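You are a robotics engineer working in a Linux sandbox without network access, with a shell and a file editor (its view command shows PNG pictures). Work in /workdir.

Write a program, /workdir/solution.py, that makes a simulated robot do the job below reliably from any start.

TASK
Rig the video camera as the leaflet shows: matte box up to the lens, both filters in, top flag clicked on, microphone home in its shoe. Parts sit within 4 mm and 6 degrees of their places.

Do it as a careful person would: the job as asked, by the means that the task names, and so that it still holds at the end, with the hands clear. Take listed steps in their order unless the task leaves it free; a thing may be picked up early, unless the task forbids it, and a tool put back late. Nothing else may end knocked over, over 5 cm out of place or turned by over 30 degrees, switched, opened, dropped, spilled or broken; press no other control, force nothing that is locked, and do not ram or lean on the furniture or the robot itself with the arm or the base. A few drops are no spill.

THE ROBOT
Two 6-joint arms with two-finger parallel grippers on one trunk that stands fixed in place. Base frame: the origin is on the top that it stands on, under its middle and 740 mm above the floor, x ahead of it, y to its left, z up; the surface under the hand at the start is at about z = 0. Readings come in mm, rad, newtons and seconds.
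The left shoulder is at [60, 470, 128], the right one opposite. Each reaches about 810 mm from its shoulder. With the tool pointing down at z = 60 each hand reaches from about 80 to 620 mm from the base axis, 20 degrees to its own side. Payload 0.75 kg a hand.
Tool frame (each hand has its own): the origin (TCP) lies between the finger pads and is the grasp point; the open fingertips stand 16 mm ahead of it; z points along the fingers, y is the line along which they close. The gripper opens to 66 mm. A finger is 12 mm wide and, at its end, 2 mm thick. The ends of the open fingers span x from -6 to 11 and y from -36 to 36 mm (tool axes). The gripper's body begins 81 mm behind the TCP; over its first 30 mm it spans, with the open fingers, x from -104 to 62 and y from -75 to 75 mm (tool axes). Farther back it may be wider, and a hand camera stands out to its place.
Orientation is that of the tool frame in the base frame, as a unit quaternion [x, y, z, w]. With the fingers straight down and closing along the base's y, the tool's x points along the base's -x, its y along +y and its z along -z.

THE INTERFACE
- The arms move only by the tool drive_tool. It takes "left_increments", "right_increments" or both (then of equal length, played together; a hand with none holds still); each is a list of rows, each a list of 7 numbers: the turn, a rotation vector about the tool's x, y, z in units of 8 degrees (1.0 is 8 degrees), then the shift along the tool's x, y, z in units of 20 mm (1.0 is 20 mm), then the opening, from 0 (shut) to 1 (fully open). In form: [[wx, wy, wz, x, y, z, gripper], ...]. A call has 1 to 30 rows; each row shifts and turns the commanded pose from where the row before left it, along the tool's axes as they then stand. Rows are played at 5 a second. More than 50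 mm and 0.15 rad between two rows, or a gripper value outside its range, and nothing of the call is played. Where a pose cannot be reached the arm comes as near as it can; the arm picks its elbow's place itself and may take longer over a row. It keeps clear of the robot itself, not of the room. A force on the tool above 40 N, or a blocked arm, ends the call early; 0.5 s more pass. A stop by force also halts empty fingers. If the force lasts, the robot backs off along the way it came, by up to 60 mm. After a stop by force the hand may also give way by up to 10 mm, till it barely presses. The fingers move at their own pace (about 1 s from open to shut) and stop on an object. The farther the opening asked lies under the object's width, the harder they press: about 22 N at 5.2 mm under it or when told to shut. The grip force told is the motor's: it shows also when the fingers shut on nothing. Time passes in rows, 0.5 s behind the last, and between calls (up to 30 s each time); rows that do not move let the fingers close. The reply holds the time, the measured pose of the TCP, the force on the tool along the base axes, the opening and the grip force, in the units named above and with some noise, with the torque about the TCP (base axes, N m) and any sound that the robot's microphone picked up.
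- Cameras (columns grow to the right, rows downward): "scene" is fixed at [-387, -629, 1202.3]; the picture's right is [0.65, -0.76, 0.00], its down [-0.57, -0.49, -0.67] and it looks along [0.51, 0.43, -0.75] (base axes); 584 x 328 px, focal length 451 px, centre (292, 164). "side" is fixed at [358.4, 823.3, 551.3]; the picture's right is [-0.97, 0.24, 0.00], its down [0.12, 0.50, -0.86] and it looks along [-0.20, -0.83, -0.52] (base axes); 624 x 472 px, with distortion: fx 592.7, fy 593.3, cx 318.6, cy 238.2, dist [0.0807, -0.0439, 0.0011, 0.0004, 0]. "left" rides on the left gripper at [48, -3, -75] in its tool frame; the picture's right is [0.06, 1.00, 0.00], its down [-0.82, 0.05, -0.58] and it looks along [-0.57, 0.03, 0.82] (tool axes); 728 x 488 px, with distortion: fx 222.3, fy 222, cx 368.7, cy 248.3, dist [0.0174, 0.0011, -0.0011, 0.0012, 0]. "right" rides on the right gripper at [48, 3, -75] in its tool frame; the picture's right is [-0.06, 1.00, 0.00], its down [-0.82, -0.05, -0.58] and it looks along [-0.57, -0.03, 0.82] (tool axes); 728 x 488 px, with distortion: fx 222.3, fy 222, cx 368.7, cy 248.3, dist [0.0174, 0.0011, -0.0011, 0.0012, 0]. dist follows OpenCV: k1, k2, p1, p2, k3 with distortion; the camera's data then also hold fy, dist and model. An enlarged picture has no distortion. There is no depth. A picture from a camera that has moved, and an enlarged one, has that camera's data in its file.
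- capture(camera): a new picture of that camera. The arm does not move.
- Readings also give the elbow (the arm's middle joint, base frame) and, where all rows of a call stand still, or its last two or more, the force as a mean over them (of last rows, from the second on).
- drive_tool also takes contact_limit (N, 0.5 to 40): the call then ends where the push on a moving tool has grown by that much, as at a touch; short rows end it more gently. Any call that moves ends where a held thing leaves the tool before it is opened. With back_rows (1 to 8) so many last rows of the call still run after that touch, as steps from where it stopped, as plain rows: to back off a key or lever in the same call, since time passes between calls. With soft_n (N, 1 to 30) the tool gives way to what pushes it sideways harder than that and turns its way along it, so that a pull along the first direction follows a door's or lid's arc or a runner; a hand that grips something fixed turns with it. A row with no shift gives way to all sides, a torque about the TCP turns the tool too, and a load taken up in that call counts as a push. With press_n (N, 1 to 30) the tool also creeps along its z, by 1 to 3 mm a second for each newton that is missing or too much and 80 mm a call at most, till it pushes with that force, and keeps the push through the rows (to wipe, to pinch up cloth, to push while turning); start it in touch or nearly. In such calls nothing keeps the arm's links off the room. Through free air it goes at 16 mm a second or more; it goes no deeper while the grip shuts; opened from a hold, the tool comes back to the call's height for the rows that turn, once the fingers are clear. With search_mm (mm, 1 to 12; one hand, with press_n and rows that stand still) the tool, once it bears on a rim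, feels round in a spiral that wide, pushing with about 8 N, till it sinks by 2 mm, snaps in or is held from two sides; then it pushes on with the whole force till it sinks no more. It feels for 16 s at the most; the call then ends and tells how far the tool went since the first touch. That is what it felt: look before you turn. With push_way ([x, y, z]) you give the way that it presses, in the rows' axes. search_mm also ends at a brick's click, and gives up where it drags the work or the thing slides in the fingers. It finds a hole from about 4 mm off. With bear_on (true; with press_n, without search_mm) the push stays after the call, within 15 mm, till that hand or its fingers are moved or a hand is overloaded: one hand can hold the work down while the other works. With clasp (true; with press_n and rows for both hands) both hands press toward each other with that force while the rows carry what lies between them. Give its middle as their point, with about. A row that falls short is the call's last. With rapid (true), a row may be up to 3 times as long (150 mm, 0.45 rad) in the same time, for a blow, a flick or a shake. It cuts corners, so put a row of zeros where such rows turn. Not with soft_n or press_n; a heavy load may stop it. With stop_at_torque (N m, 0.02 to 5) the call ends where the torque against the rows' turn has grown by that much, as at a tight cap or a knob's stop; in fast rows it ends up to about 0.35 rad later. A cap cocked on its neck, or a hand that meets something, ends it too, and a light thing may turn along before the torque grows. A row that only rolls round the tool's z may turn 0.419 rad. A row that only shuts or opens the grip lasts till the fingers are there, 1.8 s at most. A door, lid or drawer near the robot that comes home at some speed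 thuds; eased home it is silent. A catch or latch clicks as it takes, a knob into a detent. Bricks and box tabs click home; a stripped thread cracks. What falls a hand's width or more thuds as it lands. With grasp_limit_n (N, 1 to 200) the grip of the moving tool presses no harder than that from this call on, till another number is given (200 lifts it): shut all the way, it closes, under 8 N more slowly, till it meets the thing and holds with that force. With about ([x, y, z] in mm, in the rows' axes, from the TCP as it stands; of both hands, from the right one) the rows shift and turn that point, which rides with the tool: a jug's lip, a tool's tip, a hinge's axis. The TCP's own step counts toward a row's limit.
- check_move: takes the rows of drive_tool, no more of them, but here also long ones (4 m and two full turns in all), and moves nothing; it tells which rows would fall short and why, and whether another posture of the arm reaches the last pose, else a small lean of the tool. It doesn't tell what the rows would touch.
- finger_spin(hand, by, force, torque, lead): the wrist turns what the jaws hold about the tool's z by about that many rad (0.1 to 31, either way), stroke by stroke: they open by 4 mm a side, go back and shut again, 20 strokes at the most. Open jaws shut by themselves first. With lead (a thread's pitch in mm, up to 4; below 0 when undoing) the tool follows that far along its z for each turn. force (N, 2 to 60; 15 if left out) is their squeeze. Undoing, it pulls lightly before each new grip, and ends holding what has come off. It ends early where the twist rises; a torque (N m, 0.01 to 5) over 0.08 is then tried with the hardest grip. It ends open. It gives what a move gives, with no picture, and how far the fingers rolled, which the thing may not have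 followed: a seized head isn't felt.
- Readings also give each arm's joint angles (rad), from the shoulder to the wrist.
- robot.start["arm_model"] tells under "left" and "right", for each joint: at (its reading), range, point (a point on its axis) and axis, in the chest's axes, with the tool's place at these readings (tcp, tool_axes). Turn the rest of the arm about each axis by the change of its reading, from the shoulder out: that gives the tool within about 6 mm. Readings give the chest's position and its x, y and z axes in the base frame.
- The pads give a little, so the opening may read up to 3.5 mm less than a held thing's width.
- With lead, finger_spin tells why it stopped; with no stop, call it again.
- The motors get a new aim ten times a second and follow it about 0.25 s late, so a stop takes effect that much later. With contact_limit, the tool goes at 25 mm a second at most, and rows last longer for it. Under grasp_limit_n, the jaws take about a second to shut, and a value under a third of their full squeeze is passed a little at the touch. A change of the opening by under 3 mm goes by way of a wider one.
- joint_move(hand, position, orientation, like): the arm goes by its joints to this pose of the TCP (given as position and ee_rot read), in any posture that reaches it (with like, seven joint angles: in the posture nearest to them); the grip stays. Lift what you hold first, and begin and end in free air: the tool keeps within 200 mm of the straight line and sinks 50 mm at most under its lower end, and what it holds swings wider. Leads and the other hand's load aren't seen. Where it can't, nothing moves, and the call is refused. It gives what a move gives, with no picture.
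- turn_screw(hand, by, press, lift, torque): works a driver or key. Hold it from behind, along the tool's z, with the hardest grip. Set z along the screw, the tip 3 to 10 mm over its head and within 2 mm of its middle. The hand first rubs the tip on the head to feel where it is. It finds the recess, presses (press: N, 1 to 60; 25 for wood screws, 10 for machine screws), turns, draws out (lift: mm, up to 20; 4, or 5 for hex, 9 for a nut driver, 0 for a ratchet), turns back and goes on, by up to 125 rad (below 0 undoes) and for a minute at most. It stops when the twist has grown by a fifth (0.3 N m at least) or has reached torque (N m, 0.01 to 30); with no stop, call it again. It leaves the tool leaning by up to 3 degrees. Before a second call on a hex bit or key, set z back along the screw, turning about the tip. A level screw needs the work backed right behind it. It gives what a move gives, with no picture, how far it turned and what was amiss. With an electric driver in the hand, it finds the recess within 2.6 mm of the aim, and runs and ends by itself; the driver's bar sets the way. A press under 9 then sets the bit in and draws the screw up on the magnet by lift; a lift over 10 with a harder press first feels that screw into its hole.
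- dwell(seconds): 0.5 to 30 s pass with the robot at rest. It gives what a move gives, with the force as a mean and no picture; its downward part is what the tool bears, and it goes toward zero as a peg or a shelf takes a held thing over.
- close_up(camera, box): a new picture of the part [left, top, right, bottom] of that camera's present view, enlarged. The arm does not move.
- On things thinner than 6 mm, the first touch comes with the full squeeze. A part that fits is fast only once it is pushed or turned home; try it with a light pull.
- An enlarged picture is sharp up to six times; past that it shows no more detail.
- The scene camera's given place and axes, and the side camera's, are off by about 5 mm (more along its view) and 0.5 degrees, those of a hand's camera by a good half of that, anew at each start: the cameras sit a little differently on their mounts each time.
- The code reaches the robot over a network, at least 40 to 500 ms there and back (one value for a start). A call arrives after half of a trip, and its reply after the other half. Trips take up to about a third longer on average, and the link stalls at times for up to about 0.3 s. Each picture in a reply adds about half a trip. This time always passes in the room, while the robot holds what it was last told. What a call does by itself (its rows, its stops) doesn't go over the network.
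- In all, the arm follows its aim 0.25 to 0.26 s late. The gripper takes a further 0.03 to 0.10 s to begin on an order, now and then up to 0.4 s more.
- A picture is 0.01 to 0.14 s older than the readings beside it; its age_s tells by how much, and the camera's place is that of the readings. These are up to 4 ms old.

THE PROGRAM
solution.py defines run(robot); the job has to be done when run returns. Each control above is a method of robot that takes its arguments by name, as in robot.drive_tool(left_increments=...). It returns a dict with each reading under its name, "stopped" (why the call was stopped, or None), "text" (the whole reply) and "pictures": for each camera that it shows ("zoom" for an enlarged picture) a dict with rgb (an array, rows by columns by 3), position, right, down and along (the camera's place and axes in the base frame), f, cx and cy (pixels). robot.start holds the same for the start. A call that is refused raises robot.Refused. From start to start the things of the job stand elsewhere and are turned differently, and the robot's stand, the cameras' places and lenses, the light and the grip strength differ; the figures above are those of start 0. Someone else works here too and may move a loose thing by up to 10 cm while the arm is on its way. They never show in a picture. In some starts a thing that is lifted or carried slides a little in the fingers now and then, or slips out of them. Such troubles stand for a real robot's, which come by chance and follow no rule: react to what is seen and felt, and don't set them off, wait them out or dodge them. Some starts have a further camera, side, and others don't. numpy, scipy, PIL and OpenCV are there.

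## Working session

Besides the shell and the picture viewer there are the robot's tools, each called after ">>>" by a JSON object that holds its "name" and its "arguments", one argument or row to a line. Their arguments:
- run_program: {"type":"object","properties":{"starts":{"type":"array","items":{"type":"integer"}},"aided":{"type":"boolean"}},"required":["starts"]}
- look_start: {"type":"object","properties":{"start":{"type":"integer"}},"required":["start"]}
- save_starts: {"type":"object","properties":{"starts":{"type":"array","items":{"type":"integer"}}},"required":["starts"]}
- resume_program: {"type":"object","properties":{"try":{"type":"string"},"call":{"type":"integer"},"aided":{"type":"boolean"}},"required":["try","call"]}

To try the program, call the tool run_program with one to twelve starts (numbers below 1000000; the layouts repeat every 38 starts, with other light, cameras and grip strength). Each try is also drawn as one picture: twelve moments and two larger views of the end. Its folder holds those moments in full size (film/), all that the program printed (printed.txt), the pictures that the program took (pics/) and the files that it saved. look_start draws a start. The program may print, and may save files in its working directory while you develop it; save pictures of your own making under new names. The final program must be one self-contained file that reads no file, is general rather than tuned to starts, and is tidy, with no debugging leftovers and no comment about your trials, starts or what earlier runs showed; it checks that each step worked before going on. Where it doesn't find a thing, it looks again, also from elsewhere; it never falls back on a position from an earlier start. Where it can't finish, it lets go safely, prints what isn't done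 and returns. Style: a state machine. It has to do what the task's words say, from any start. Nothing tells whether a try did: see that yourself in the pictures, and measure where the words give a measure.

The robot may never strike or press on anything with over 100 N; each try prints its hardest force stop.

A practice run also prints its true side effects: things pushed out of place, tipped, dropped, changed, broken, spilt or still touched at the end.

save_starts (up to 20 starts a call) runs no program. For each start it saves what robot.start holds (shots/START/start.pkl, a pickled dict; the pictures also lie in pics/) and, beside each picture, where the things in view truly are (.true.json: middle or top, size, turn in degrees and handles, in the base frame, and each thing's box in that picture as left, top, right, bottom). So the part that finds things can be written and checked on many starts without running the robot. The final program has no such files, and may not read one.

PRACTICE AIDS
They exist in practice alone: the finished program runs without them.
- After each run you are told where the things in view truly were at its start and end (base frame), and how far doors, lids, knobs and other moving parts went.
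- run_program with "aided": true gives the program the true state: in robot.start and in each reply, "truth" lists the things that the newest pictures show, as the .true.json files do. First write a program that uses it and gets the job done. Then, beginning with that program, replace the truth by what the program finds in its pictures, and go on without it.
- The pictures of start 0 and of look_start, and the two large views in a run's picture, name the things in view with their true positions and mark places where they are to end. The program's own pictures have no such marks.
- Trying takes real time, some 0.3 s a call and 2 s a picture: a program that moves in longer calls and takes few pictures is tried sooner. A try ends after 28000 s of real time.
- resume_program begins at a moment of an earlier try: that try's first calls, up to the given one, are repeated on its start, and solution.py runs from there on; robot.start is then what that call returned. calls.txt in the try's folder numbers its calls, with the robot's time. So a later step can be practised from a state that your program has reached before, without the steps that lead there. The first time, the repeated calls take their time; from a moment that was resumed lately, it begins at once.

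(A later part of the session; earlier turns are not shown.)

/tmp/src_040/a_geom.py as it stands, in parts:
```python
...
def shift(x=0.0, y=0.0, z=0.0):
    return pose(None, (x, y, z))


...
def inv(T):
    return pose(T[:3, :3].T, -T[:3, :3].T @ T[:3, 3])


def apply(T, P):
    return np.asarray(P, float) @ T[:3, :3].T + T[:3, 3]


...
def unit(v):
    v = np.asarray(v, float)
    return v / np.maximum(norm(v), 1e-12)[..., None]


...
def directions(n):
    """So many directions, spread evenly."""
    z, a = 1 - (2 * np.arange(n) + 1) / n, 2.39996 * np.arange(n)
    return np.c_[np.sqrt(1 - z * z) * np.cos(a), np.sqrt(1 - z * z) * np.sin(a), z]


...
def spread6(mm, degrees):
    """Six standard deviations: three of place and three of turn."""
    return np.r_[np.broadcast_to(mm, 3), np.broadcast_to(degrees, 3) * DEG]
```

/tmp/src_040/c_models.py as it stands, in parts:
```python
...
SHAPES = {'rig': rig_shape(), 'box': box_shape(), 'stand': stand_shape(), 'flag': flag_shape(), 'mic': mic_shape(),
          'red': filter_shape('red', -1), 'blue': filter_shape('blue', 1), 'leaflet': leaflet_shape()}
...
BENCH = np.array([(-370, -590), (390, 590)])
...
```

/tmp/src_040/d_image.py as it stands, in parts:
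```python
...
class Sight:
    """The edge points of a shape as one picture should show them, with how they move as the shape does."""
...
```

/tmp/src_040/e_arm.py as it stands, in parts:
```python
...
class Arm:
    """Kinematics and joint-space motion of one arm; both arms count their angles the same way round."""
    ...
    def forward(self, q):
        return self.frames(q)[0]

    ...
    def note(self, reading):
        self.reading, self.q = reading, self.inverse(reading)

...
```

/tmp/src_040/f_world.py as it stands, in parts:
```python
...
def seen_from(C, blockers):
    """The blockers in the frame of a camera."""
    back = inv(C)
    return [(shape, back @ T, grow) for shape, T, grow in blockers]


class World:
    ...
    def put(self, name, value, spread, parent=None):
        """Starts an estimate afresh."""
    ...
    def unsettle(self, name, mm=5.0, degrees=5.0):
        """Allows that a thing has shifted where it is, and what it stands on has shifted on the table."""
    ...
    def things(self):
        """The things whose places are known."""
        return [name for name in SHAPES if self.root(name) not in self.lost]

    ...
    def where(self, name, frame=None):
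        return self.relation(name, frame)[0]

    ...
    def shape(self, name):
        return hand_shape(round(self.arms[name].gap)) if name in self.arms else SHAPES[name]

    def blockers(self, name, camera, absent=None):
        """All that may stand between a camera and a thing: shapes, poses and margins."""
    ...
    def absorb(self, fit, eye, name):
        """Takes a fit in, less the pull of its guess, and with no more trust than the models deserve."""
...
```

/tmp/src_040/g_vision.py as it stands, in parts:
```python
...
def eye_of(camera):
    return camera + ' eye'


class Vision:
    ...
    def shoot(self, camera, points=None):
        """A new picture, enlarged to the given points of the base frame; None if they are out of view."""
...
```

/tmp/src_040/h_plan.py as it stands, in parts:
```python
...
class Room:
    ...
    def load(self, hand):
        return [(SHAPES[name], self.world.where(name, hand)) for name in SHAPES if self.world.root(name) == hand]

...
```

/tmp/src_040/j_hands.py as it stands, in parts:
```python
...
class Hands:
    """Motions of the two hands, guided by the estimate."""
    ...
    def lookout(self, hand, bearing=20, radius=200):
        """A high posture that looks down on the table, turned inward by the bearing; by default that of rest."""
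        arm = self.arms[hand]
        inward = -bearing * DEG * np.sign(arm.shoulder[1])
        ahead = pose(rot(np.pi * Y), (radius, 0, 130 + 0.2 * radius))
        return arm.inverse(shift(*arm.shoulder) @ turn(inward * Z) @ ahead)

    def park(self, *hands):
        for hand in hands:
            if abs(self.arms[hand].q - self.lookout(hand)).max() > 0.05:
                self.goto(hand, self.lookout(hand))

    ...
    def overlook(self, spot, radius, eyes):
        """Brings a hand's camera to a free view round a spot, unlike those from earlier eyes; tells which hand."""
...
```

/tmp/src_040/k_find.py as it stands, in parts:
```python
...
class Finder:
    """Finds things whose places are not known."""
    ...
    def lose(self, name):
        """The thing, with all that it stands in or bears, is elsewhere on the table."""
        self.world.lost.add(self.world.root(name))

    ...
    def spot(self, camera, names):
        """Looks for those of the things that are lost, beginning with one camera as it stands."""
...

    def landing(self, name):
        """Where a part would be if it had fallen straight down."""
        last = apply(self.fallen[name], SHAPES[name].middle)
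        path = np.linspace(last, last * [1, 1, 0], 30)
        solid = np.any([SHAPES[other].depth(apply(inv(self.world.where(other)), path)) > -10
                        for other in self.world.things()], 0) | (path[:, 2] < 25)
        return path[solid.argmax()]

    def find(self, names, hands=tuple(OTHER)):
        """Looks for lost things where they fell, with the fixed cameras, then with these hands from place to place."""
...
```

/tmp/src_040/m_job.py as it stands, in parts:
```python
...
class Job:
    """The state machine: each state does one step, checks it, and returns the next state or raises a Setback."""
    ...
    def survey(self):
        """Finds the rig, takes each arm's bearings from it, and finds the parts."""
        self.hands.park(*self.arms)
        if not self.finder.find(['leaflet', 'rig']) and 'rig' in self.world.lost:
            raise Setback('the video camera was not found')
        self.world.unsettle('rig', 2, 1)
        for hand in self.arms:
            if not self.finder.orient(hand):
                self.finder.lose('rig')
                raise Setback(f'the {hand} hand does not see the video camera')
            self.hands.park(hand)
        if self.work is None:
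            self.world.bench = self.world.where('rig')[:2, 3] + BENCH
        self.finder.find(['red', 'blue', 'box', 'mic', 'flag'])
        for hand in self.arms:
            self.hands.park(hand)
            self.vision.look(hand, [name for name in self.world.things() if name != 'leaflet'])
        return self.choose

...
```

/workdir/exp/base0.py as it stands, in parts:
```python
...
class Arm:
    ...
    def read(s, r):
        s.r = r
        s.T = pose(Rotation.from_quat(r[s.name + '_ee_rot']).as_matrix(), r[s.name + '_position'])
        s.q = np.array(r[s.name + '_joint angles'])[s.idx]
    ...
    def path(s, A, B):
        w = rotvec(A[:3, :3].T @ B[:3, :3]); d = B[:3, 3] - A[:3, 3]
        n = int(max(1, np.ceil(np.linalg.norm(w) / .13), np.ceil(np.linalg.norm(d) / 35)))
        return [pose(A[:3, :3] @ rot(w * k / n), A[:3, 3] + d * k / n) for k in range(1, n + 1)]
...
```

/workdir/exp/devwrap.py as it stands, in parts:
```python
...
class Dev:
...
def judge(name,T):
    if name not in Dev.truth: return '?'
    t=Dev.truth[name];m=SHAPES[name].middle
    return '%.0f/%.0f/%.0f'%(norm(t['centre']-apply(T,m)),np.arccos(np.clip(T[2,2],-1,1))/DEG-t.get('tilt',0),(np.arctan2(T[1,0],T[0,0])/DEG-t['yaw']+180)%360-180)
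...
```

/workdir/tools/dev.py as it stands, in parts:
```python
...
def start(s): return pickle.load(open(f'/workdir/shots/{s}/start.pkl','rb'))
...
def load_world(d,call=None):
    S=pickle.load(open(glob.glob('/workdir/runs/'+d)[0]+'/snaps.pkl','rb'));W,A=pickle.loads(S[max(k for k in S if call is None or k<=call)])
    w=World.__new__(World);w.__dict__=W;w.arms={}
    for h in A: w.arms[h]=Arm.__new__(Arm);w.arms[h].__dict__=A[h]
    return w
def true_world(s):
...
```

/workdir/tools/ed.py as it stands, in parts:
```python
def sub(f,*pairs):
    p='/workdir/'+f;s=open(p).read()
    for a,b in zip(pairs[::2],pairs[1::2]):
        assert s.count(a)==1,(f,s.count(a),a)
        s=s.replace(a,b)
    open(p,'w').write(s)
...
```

```bash
cd /workdir; cat tools/mont.py; python3 - <<'E'
import cv2,numpy as np,glob
fs=sorted(glob.glob('runs/040_start174/pics/*.png'))[4:20]
ims=[]
for f in fs:
    im=cv2.resize(cv2.imread(f),(400,270),interpolation=cv2.INTER_AREA)
    im=np.uint8(255*(im/255)**.7)
    cv2.putText(im,f.split('/')[-1],(4,14),0,.5,(0,255,255),1)
    ims.append(im)
cv2.imwrite('view/lf.png',np.vstack([np.hstack(ims[i:i+4]) for i in range(0,16,4)]))
E
head -60 runs/040_start174/log.txt | cut -c1-180
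```

```text
import sys
from PIL import Image, ImageDraw
import numpy as np
def mont(files,out,cols=3,scale=1.0,gamma=1.0,label=True):
    ims=[(Image.open(f).convert('RGB') if isinstance(f,str) else Image.fromarray(f)) for f in files]
    w=max(i.width for i in ims);h=max(i.height for i in ims)
    w2,h2=int(w*scale),int(h*scale)
    rows=(len(ims)+cols-1)//cols
    W=Image.new('RGB',(w2*cols,h2*rows))
    for k,i in enumerate(ims):
        if gamma!=1: i=Image.fromarray((255*(np.asarray(i)/255.)**gamma).astype('uint8'))
        i=i.resize((int(i.width*scale),int(i.height*scale)),Image.LANCZOS)
        if label: ImageDraw.Draw(i).text((3,3),files[k].split('/')[-1] if isinstance(files[k],str) else str(k),fill=(255,255,0))
        W.paste(i,(w2*(k%cols),h2*(k//cols)))
    W.save(out)
if __name__=='__main__':
    out,cols,scale,gamma=sys.argv[1],int(sys.argv[2]),float(sys.argv[3]),float(sys.argv[4])
    mont(sys.argv[5:],out,cols,scale,gamma)
[0 0s]   fit right right q0.94 n151 s2 (-3.8 -0.6 4.1 | -0.1 -0.2 -0.1) 
[0 0s]   fit left left q0.93 n158 s1 (-1.6 -2.0 -0.5 | 0.0 -0.0 0.2) 
[0 0s] STATE survey None
[28 59s]   fit left rig q0.75 n600 s0 (1.6 0.4 0.0 | -0.1 0.0 -0.0) 
[31 64s]   fit right rig q0.77 n600 s1 (12.6 14.6 -5.2 | 1.6 -1.4 -3.1) 
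[34 68s]   fit scene stand q0.99 n50 s1 (3.5 -6.0 3.5 | 0.0 0.5 0.5) 
[34 68s]   fit scene blue q0.90 n70 s0 (-1.1 1.5 -0.4 | -0.0 0.3 -0.0) 
[52 93s]   fit left rig q0.75 n139 s3 (3.4 1.1 -1.7 | 0.0 -0.2 0.3) 
[52 93s]   fit left box q0.76 n578 s2 (0.4 11.1 0.3 | -0.3 0.0 0.3) 
[52 93s]   fit left stand q0.76 n152 s4 (4.7 -1.9 -0.8 | -0.2 0.5 -0.2) 
[52 93s]   fit left flag q0.90 n28 s1 (-0.7 2.5 0.5 | 0.0 -0.1 0.1) 
[52 93s]   fit left mic q0.83 n95 s5 (1.5 1.8 -1.0 | -0.1 -0.4 -0.3) 
[52 93s]   fit left red q0.91 n102 s1 (0.6 -0.1 -0.7 | -0.3 -0.2 -0.3) 
[52 93s]   fit left blue q0.91 n105 s0 (0.6 0.4 0.0 | -0.1 -0.1 0.2) 
[53 93s]   fit right rig q0.83 n80 s2 (-1.7 -2.3 0.5 | 0.1 0.0 -0.3) 
[53 93s]   fit right box q0.81 n600 s3 (-1.0 0.1 0.8 | 0.4 0.2 0.1) 
[53 93s]   fit right flag q0.86 n197 s0 (-0.2 0.1 0.0 | 0.1 0.0 -0.1) 
[53 93s] STATE choose None
[53 93s] STATE plan box
[54 93s] PLAN [54] +Z0(148,17,75) ? r56 lean0 >fit
[54 93s] STATE approach box
[56 104s]   fit right box q0.84 n600 s7 (-2.6 -0.0 -1.8 | -1.0 0.0 -0.2) 
[58 108s]   fit right box q0.84 n600 s3 (-0.7 -0.1 -0.1 | 0.7 -0.1 -0.1) 
[60 112s]   fit right box q0.85 n600 s1 (-0.4 0.2 0.2 | 0.3 -0.1 -0.1) 
[62 117s]  trim (1.3 -0.6 -1.4 | -0.0 -0.1 -0.1) 2 (-0.2 0.0 0.5 | 0.1 0.1 -0.1)
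[62 117s] STATE grasp box
[64 118s]   fit right box q0.77 n600 s0 (-1.1 0.2 0.7 | 0.1 0.0 0.0) 
[64 118s] STATE lift box right gap 55.40 (0.1 0.1 -0.3 | 0.2 0.2 -0.1)
[66 124s]   fit right box q0.81 n600 s0 (0.1 0.3 0.1 | 0.2 -0.0 -0.0) 
[66 124s] STATE carry box right gap 55.40 (0.2 0.1 -0.2 | 0.2 0.0 -0.2)
[67 124s]   fit left rig q0.63 n214 s4 (0.5 0.3 0.3 | 0.5 -0.3 0.7) 
[67 124s]   fit left rig q0.84 n137 s15 (7.5 -13.4 -2.2 | 11.3 -10.1 -0.8) WIDE
[69 131s]   fit right box q0.79 n600 s0 (-0.1 -0.2 -0.0 | -0.2 0.0 0.0) 
[70 131s]   fit right box q0.78 n600 s7 (-0.2 -1.0 -0.4 | -0.8 0.1 0.1) 
[70 131s]   fit right rig q0.73 n600 s3 (2.2 -0.6 -0.3 | 0.4 -0.3 -0.0) 
[72 134s]   fit right box q0.79 n600 s0 (0.1 0.5 0.3 | 0.3 -0.1 -0.0) 
[73 134s]   fit right box q0.77 n600 s7 (-0.2 -1.0 -0.5 | -0.7 0.1 0.1) 
[73 134s]   fit right rig q0.74 n600 s0 (0.5 0.0 0.2 | -0.0 0.0 -0.1) 
[73 134s] STATE observe box right gap 55.40 (-0.1 0.1 -0.7 | 0.1 0.7 -0.2)
[75 144s]   fit right box q0.77 n600 s0 (-0.1 -0.6 -0.3 | -0.4 0.0 0.0) 
[75 144s]   fit right rig q0.75 n600 s0 (0.3 0.1 0.3 | -0.0 0.0 -0.0) 
[76 144s]   fit left rig q0.83 n290 s0 (-0.8 -2.0 -1.1 | -0.2 0.3 -0.3) 
[76 144s]   fit left box q0.77 n475 s7 (0.4 0.5 -0.7 | 1.0 -0.0 0.0) 
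[76 144s]  err d-17.3 (83.2 0.6 -0.3 | -0.1 -0.1 0.2) grip (0.2 0.2 -1.2 | 0.1 0.9 -0.1) b0 lag0.0
[78 148s]   fit right box q0.79 n600 s0 (-0.0 0.0 0.4 | -0.3 0.0 0.0) 
[78 148s]   fit right rig q0.73 n600 s0 (0.2 0.3 -0.4 | 0.2 -0.0 -0.0) 
[79 148s]   fit left rig q0.81 n370 s1 (0.4 -0.6 -0.1 | -0.3 -0.0 0.1) 
[79 148s]   fit left box q0.79 n448 s4 (0.7 0.7 0.1 | 0.7 -0.0 -0.1) 
[79 148s]  err d-6.0 (72.0 -1.9 -2.8 | -0.4 -0.7 0.1) grip (0.2 0.2 -1.1 | 0.1 0.9 -0.2) b0 lag0.0
[84 159s]  trim (2.5 -1.9 -2.8 | -0.4 -0.7 0.1) 5 (0.4 -0.9 -0.5 | -0.4 -0.6 0.1)
[84 159s] STATE insert box
[87 167s]   fit right box q0.83 n600 s1 (0.2 0.1 0.7 | -0.2 -0.2 0.1) 
[87 167s]   fit right rig q0.76 n600 s2 (0.5 0.9 -0.6 | 0.4 -0.2 0.0) 
[88 167s]   fit left rig q0.76 n373 s1 (-0.2 -0.3 0.1 | -0.2 0.0 -0.1) 
[88 167s]   fit left box q0.78 n435 s1 (0.7 0.1 -0.1 | 0.2 0.1 -0.0) 
[88 167s]  err d4.9 (61.0 -0.7 0.3 | -0.2 0.3 -0.1) grip (0.0 0.2 -1.0 | 0.2 1.2 -0.1) b0 lag1.8
[88 167s] STATE insert box
[91 177s]   fit right box q0.83 n600 s1 (0.1 0.1 0.6 | -0.1 -0.0 0.1) 
[91 177s]   fit right rig q0.75 n600 s0 (-0.1 0.2 -0.3 | 0.2 -0.0 0.0) 
[92 177s]   fit left rig q0.78 n589 s0 (0.2 -0.3 0.1 | -0.2 0.0 0.2) 
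```

View /workdir/view/lf.png

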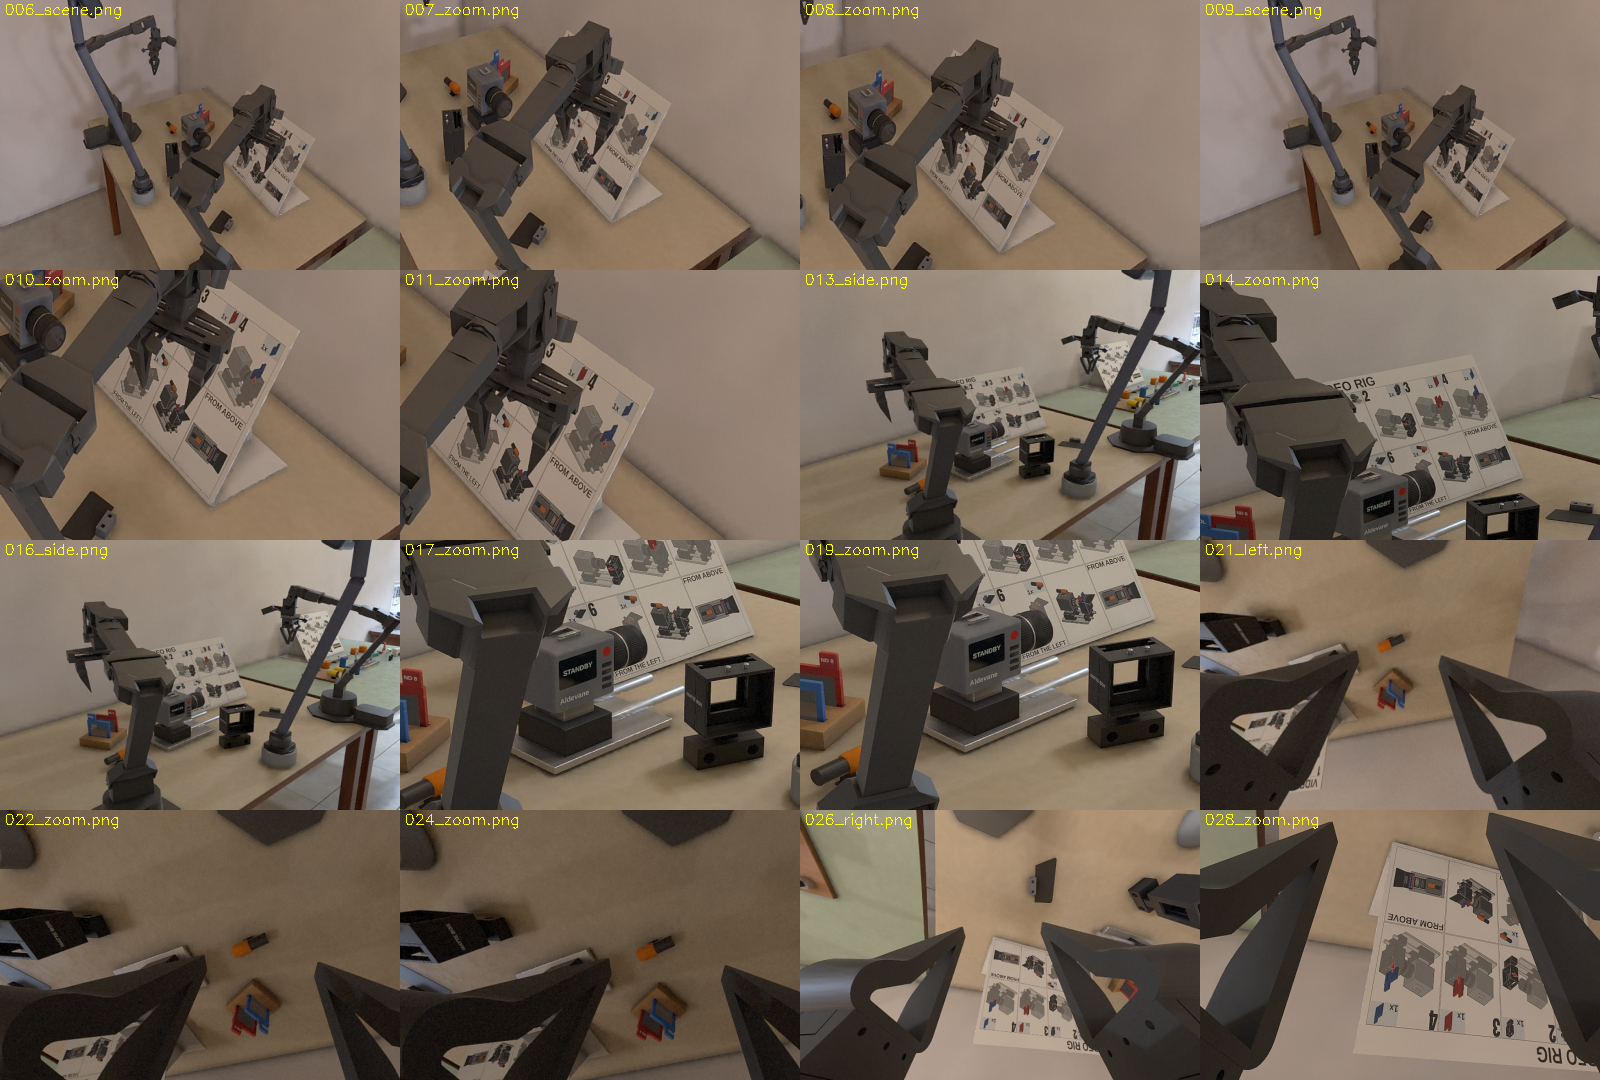

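```bash
cd /workdir; cat > /tmp/cams.py <<'E'
import glob,json,os,numpy as np
P={}
for d in sorted(glob.glob('/workdir/runs/0*_start*')):
    s=int(d.split('start')[1])
    for c in ('scene','side'):
        f=d+f'/pics/000_{c}.json'
        if os.path.exists(f): P.setdefault(c,{})[s]=json.load(open(f))['position']
for c in P:
    A=np.array(list(P[c].values()));print(c,len(A),A.min(0),A.max(0),A.std(0))
E
python3 /tmp/cams.py; cat runs/040_start174/pics/028_zoom.json; cat tools/bd.sh tools/build.sh; cat exp/devwrap.py | head -120; cat exp/job.py | head -40; ls shots | wc -l
```

```text
scene 96 [ -885.6 -1331.1   662.1] [ 604.6  929.7 1588.5] [320.26403225 671.66267122 195.45295167]
side 96 [-1118.7 -2341.    376. ] [ 593.9  928.2 1266.2] [403.80407754 934.54057116 150.80821286]
{"position": [203.3, -414.6, 373.2], "right": [-0.2822, 0.9594, 0.0013], "down": [0.7861, 0.2304, 0.5735], "along": [0.5499, 0.1629, -0.8192], "f": 439.8, "cx": 384.5, "cy": 95.1, "age_s": 0.031}#!/bin/bash
/workdir/tools/build.sh exp/devwrap.py exp/job.py
#!/bin/bash
# build.sh [dev files...]
cd /workdir; cat src/*.py "$@" > solution.py; python3 -m py_compile solution.py && wc -l solution.py

# ======== dev
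import pickle, time
np.set_printoptions(suppress=True, precision=2, linewidth=200)
TRUE={'video camera':'rig','matte box':'box','red filter':'red','blue filter':'blue','top flag':'flag','orange microphone':'mic','filter stand':'stand','leaflet':'leaflet'}
def truepose(t): return pose(rot(Z*t['yaw']*DEG),[t['centre'][0],t['centre'][1],t['foot_top_z'][0]])
class Dev:
    calls=[];fits=[];lines=[];t=0;truth={}
def say(*a):
    Dev.lines.append(f'[{len(Dev.calls)} {Dev.t:.0f}s] '+' '.join(f'{x:.2f}' if isinstance(x,float) else str(x) for x in a))
def six(d):
    if np.ndim(d)==2: d=offset(d)
    return '('+' '.join(f'{x:.1f}' for x in d[:3])+' | '+' '.join(f'{x/DEG:.1f}' for x in d[3:])+')'
def _strip(r):
    return {**r,'pictures':{k:{a:b for a,b in v.items() if a!='rgb'} for k,v in r['pictures'].items()}}
class Tap:
    def __init__(s,robot): s.r=robot;s.start=robot.start;s.Refused=robot.Refused;Dev.truth.update({TRUE.get(t["name"]):t for t in robot.start.get("truth") or []})
    def __getattr__(s,n):
        def f(**k):
            r=getattr(s.r,n)(**k);Dev.calls.append((n,k,_strip(r)));Dev.t=r.get('t',Dev.t)
            for t in r.get('truth') or []: Dev.truth[TRUE.get(t['name'])]=t
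            extra=[l for l in r['text'].split('\n') if not l.startswith(('t:','left_','right_','chest','left joints','right joints'))]
            if n=='drive_tool' and (r['stopped'] or extra): say('REPLY',r['stopped'],extra)
            return r
        return f
def _key(w,sh):
    for k,v in {**SHAPES,'LIMB':LIMB,'PEDESTAL':PEDESTAL,'TRUNK':TRUNK,**{round(a.gap):w.shape(h) for h,a in w.arms.items()}}.items():
        if v is sh: return k
_trim=Hands.trim
def _trim2(self,hand,goal,frame,tol):
    a=six(inv(goal@frame)@self.world.where(hand)@frame);n=len(Dev.calls);_trim(self,hand,goal,frame,tol)
    say(' trim',a,len(Dev.calls)-n,six(inv(goal@frame)@self.world.where(hand)@frame))
Hands.trim=_trim2
_fit=World.fit
def _fit2(self,picture,eye,name,*a,**k):
    f=_fit(self,picture,eye,name,*a,**k)
    if f.count>=12 and 'within' not in k:
        s=Sight(picture,f.shape,f.T,f.blockers)
        Dev.fits.append(dict(call=getattr(picture,'call',len(Dev.calls)),eye=eye,name=name,T=f.T,guess=f.guess,q=f.quality,n=f.count,uv=np.float16(s.uv),gaps={h:a.gap for h,a in self.arms.items()},blockers=[(_key(self,b[0]),b[1],b[2]) for b in f.blockers]))
        m=shift(*f.shape.middle)
        say('  fit',eye[:-4],name,f'q{f.quality:.2f} n{f.count} s{f.surprise:.0f}',six(inv(f.guess@m)@f.T@m),'WIDE' if a or k else '')
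    return f
World.fit=_fit2
_pinit=Picture.__init__
def _pinit2(self,data): _pinit(self,data);self.call=len(Dev.calls)
Picture.__init__=_pinit2
_winit=World.__init__
def _winit2(self,arms): _winit(self,arms);Dev.world=self
World.__init__=_winit2
Dev.snaps={}
def snap():
    w=Dev.world;Dev.snaps[len(Dev.calls)]=pickle.dumps(({k:v for k,v in w.__dict__.items() if k!='arms'},{h:{k:v for k,v in a.__dict__.items() if k!='robot'} for h,a in w.arms.items()}))
def wrap(main):
    def run(robot):
        import traceback
        t=time.process_time()
        try: main(Tap(robot))
        except Exception: say(traceback.format_exc());print(traceback.format_exc()[-600:])
        snap();pickle.dump(Dev.snaps,open('snaps.pkl','wb'))
        say('cpu',time.process_time()-t)
        open('log.txt','w').write('\n'.join(Dev.lines)+'\n');pickle.dump((_strip(robot.start),Dev.calls,Dev.fits),open('log.pkl','wb'))
    return run
def judge(name,T):
    if name not in Dev.truth: return '?'
    t=Dev.truth[name];m=SHAPES[name].middle
    return '%.0f/%.0f/%.0f'%(norm(t['centre']-apply(T,m)),np.arccos(np.clip(T[2,2],-1,1))/DEG-t.get('tilt',0),(np.arctan2(T[1,0],T[0,0])/DEG-t['yaw']+180)%360-180)
def desc(name,T):
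    u=T[2,:3];k=abs(u).argmax();m=apply(T,SHAPES[name].middle)
    return '%s%s%.0f(%.0f,%.0f,%.0f)'%('+-'[int(u[k]<0)],'XYZ'[k],np.arccos(min(abs(u[k]),1))/DEG,*m)
def err(F):
    n=shift(*F.part.lead);return 'd%.1f '%F.depth()+six(inv(F.hands.home(F.name)@n)@F.world.where(F.name)@n)+(' box '+six(F.hands.miss('box')) if F.host=='box' else '')
_ins=Fitting.inspect
def _ins2(F):
    _ins(F);say(' err',err(F),'grip',six(inv(F.grip.pose)@F.world.where(F.hand,F.name)) if F.world.parent[F.name]==F.hand else '','b%d lag%.1f'%(F.balks,norm(F.lag*Arm.LEVER)))
Fitting.inspect=_ins2
def _state(n):
    f=getattr(Job,n)
    def g(s):
        if n!='insert': snap()
        say('STATE',n,s.name,*((s.work.hand,'gap',s.work.arm.gap,six(inv(s.work.grip.pose)@s.world.where(s.work.hand,s.work.name))) if s.holding() and n!='insert' else ()))
        try: r=f(s)
        except (Setback,s.robot.Refused) as e: say('SETBACK',e);raise
        if n=='release': Dev.out.append('%s b%d %.1f'%(s.name,s.work.balks,s.hands.miss('box')[0]))
        if n=='check_box': Dev.out[-1]+='>%.1f'%s.hands.miss('box')[0];say(' box',six(s.hands.miss('box')))
        if n=='relocate': Dev.out.append('RELOC')
        if n=='plan':
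            T=s.world.where(s.name);t='[%d] %s %s %s%.0f lean%.0f >%s'%(len(Dev.calls),desc(s.name,T),judge(s.name,T),s.work.hand[0],s.work.grip.width,np.arccos(min(1,-(T@s.work.grip.pose)[2,2]))/DEG,'fit' if s.errand==s.carry else s.errand.__name__+desc(s.name,s.target));say('PLAN',t)
            if s.name in s.finder.fallen or s.errand!=s.carry: print(' ',t)
        if n=='report': print(*Dev.out,sep='; ')
        return r
    g.__name__=n;setattr(Job,n,g)
Dev.out=[]
_names=list(Job.__dict__)
for _n in _names[_names.index('survey'):]:
    if not _n.startswith('_'): _state(_n)
run=wrap(run)
40
```

```bash
cd /workdir; cat > /tmp/lf3.py <<'E'
exec(open('/workdir/tools/dev.py').read())
from types import SimpleNamespace as NS
def travel(s,st,pace=30): s.note(s.forward(st[-1]))
Arm.travel=travel
last={}
for d in sorted(glob.glob('/workdir/runs/0*_start*')):
    n=os.path.basename(d)
    if int(n[:3])>=17 and os.path.exists(d+'/snaps.pkl'): last[int(n.split('start')[1])%38]=n
for s in range(38):
    w,v=true_world(s)
    L=load_world(last[s]).where('leaflet');w.put('leaflet',L,spread6(1,1));w.lost.discard('leaflet')
    for n in ('box','stand','flag','mic'): w.lost.add(n)
    H=Hands(w,v)
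    for h in w.arms: w.arms[h].note(w.arms[h].forward(H.lookout(h)))
    sh=SHAPES['leaflet'];eyes=[];out=[]
    for k in range(2):
        t=time.time();h=H.overlook(apply(L,sh.middle),float(sys.argv[1]),eyes)
        if h is None: out.append('none');break
        C=w.where(eye_of(h));eyes.append(C[:3,3])
        sg=Sight(v.lens[h],sh,inv(C)@L,seen_from(C,w.blockers('leaflet',h)))
        out.append('%s %s zmin%.0f share%.2f n%d'%(h[0],C[:3,3].round(),apply(w.where(h),w.shape(h).points)[:,2].min(),sg.share,len(sg)))
    print(s,L[:2,3].round(),*out,sep=' | ')
E
python3 /tmp/lf3.py 200
```

```text
0 | [502.   3.] | l [502. 418. 244.] zmin225 share1.00 n64 | l [364. 242. 462.] zmin411 share0.69 n165
1 | [ 581. -157.] | r [ 581. -572.  244.] zmin232 share0.00 n0 | r [ 314. -229.  462.] zmin391 share0.80 n186
2 | [ 486. -226.] | r [ 486. -642.  244.] zmin222 share1.00 n87 | r [ 209. -226.  462.] zmin389 share0.77 n178
3 | [ 492. -274.] | r [ 492. -689.  244.] zmin178 share1.00 n147 | r [ 216. -274.  462.] zmin392 share0.78 n180
4 | [553. -25.] | r [ 553. -441.  244.] zmin225 share1.00 n46 | r [180. -25. 347.] zmin305 share0.74 n181
5 | [598. -96.] | r [ 598. -512.  244.] zmin230 share0.00 n0 | r [ 412. -419.  347.] zmin302 share0.84 n178
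6 | [560.  25.] | l [560. 441. 244.] zmin227 share0.68 n138 | l [297. 289. 347.] zmin301 share0.84 n205
7 | [584. -75.] | r [ 584. -490.  244.] zmin230 share0.60 n72 | r [211. -75. 347.] zmin301 share0.82 n200
8 | [583. -21.] | r [ 583. -436.  244.] zmin230 share0.56 n79 | r [211. -21. 347.] zmin303 share0.77 n187
9 | [576. -56.] | r [ 576. -472.  244.] zmin230 share0.73 n68 | r [203. -56. 347.] zmin302 share0.82 n201
10 | [ 532. -323.] | r [ 256. -323.  462.] zmin390 share0.78 n181 | r [ 424. -724.  244.] zmin229 share0.73 n148
11 | [497. -82.] | r [ 497. -497.  244.] zmin230 share0.00 n0 | r [ 425. -349.  462.] zmin411 share0.67 n145
12 | [ 539. -273.] | r [ 539. -688.  244.] zmin177 share0.00 n0 | r [ 400. -512.  462.] zmin391 share0.94 n208
13 | [565.  23.] | l [565. 439. 244.] zmin229 share0.56 n77 | l [193.  23. 348.] zmin302 share0.71 n173
14 | [ 522. -159.] | r [ 522. -574.  244.] zmin229 share0.56 n84 | r [ 246. -159.  462.] zmin388 share0.77 n180
15 | [ 408. -134.] | r [ 408. -549.  244.] zmin229 share0.00 n0 | r [ 336. -401.  462.] zmin390 share0.94 n198
16 | [378. -14.] | r [ 378. -429.  244.] zmin228 share1.00 n53 | r [ 307. -281.  462.] zmin392 share0.94 n199
17 | [ 423. -275.] | r [ 423. -691.  244.] zmin222 share0.94 n168 | r [ 147. -275.  462.] zmin389 share0.76 n175
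18 | [ 385. -211.] | r [ 385. -626.  244.] zmin225 share1.00 n76 | r [ 314. -478.  462.] zmin391 share0.95 n199
19 | [ 568. -241.] | r [ 461. -642.  244.] zmin234 share0.56 n77 | r [ 430. -481.  462.] zmin417 share0.68 n156
20 | [ 503. -342.] | r [ 503. -757.  244.] zmin178 share1.00 n116 | r [ 227. -342.  462.] zmin393 share0.78 n181
21 | [ 560. -135.] | r [ 453. -537.  244.] zmin229 share0.72 n147 | r [ 293. -207.  462.] zmin387 share0.77 n178
22 | [ 710. -449.] | r [ 387. -263.  347.] zmin304 share0.84 n201 | r [ 350. -546.  347.] zmin304 share0.81 n197
23 | [494. -94.] | r [ 494. -509.  244.] zmin229 share0.70 n68 | r [ 356. -333.  462.] zmin392 share0.92 n204
24 | [ 592. -117.] | r [ 592. -532.  244.] zmin232 share0.00 n0 | r [ 353. -255.  462.] zmin392 share0.85 n199
25 | [550. -36.] | r [ 550. -452.  244.] zmin231 share0.60 n91 | r [ 287. -300.  347.] zmin306 share0.84 n203
26 | [593. -61.] | r [ 593. -476.  244.] zmin230 share0.00 n0 | r [220. -61. 347.] zmin303 share0.82 n200
27 | [ 601. -167.] | r [ 494. -569.  244.] zmin229 share0.72 n147 | r [ 334. -239.  462.] zmin389 share0.78 n179
28 | [ 511. -190.] | r [ 511. -606.  244.] zmin228 share0.00 n0 | r [ 440. -457.  462.] zmin411 share0.67 n145
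29 | [ 528. -235.] | r [ 528. -650.  244.] zmin223 share1.00 n86 | r [ 251. -235.  462.] zmin389 share0.77 n179
30 | [ 507. -221.] | r [ 507. -637.  244.] zmin223 share1.00 n80 | r [ 230. -221.  462.] zmin390 share0.77 n178
31 | [554. -61.] | r [ 554. -476.  244.] zmin226 share0.69 n134 | r [ 315. -199.  462.] zmin387 share0.77 n177
32 | [ 537. -267.] | r [ 430. -668.  244.] zmin226 share0.56 n85 | r [ 400. -506.  462.] zmin390 share0.92 n201
33 | [523.  -3.] | r [ 523. -419.  245.] zmin230 share1.00 n56 | r [ 337. -326.  348.] zmin304 share0.83 n181
34 | [ 543. -134.] | r [ 543. -549.  245.] zmin228 share0.00 n0 | r [ 405. -373.  463.] zmin389 share0.92 n203
35 | [ 505. -110.] | r [ 505. -526.  244.] zmin226 share0.52 n78 | r [ 238. -182.  462.] zmin387 share0.76 n176
36 | [ 532. -173.] | r [ 532. -588.  244.] zmin229 share0.56 n78 | r [ 256. -173.  462.] zmin394 share0.78 n182
37 | [607. 163.] | l [340. 234. 461.] zmin393 share0.79 n182 | l [248.  66. 346.] zmin305 share0.84 n207
```

```bash
cd /workdir; cat tools/ed.py; PYTHONPATH=tools python3 - <<'E'
from ed import *
sub('src/k_find.py','''    def landing(self, name):''','''    def confirm(self, name):
        """Has a hand's camera bear out a flat thing from before it, since its few edges also fit in wrong places."""
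        world, shape, eyes = self.world, SHAPES[name], []
        while self.find([name]) and len(eyes) < 3:
            spot, *edge_on = apply(world.where(name), shape.middle + [(0, 0, 0), (400, 0, 100), (-400, 0, 100)])
            hand = self.hands.overlook(spot, 200, eyes + edge_on)
            if hand is None:
                return
            world.unsettle(name, 4, 1)
            fit = world.fit(self.vision.shoot(hand, spot + shape.reach * directions(30)), eye_of(hand), name)
            if fit.quality > 0.7 and fit.share > 0.5:
                world.absorb(fit, eye_of(hand), name)
                return
            eyes.append(world.where(eye_of(hand))[:3, 3])
            self.lose(name)
            self.spot(hand, [name])

    def landing(self, name):''')
sub('src/m_job.py','''            self.world.bench = self.world.where('rig')[:2, 3] + BENCH
''','''            self.world.bench = self.world.where('rig')[:2, 3] + BENCH
            self.finder.confirm('leaflet')
            self.hands.park(*self.arms)
''')
E
cat > exp/surveyonly.py <<'E'

_conf=Finder.confirm
def _conf2(s,name):
    w=s.world
    if name in w.things() and int(abs(w.arms['left'].robot.start['left_position'][0])*10)%3==0:
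        T=w.where(name);d=unit((T[:3,3]-w.where('scene eye')[:3,3])*[1,1,0]);w.value[name]=shift(*(120*d))@T;print('planted',end=' ')
    a=judge(name,w.where(name)) if name in w.things() else 'lost';n=len(Dev.lines)
    _conf(s,name)
    print(a,'->',judge(name,w.where(name)) if name in w.things() else 'lost',*[' '.join(l.split()[3:8]) for l in Dev.lines[n:]],sep=' | ')
Finder.confirm=_conf2
def _stop(s): print(*[n+' '+judge(n,s.world.where(n)) for n in s.world.things()])
Job.choose=_stop
E
tools/build.sh exp/devwrap.py exp/job.py exp/surveyonly.py
```

```text
def sub(f,*pairs):
    p='/workdir/'+f;s=open(p).read()
    for a,b in zip(pairs[::2],pairs[1::2]):
        assert s.count(a)==1,(f,s.count(a),a)
        s=s.replace(a,b)
    open(p,'w').write(s)
def cut(f,a,b,new):
    p='/workdir/'+f;s=open(p).read()
    assert s.count(a)==1,(f,s.count(a),a)
    i=s.index(a);j=s.index(b,i) if b else len(s)
    open(p,'w').write(s[:i]+new+s[j:])
2505 solution.py
```

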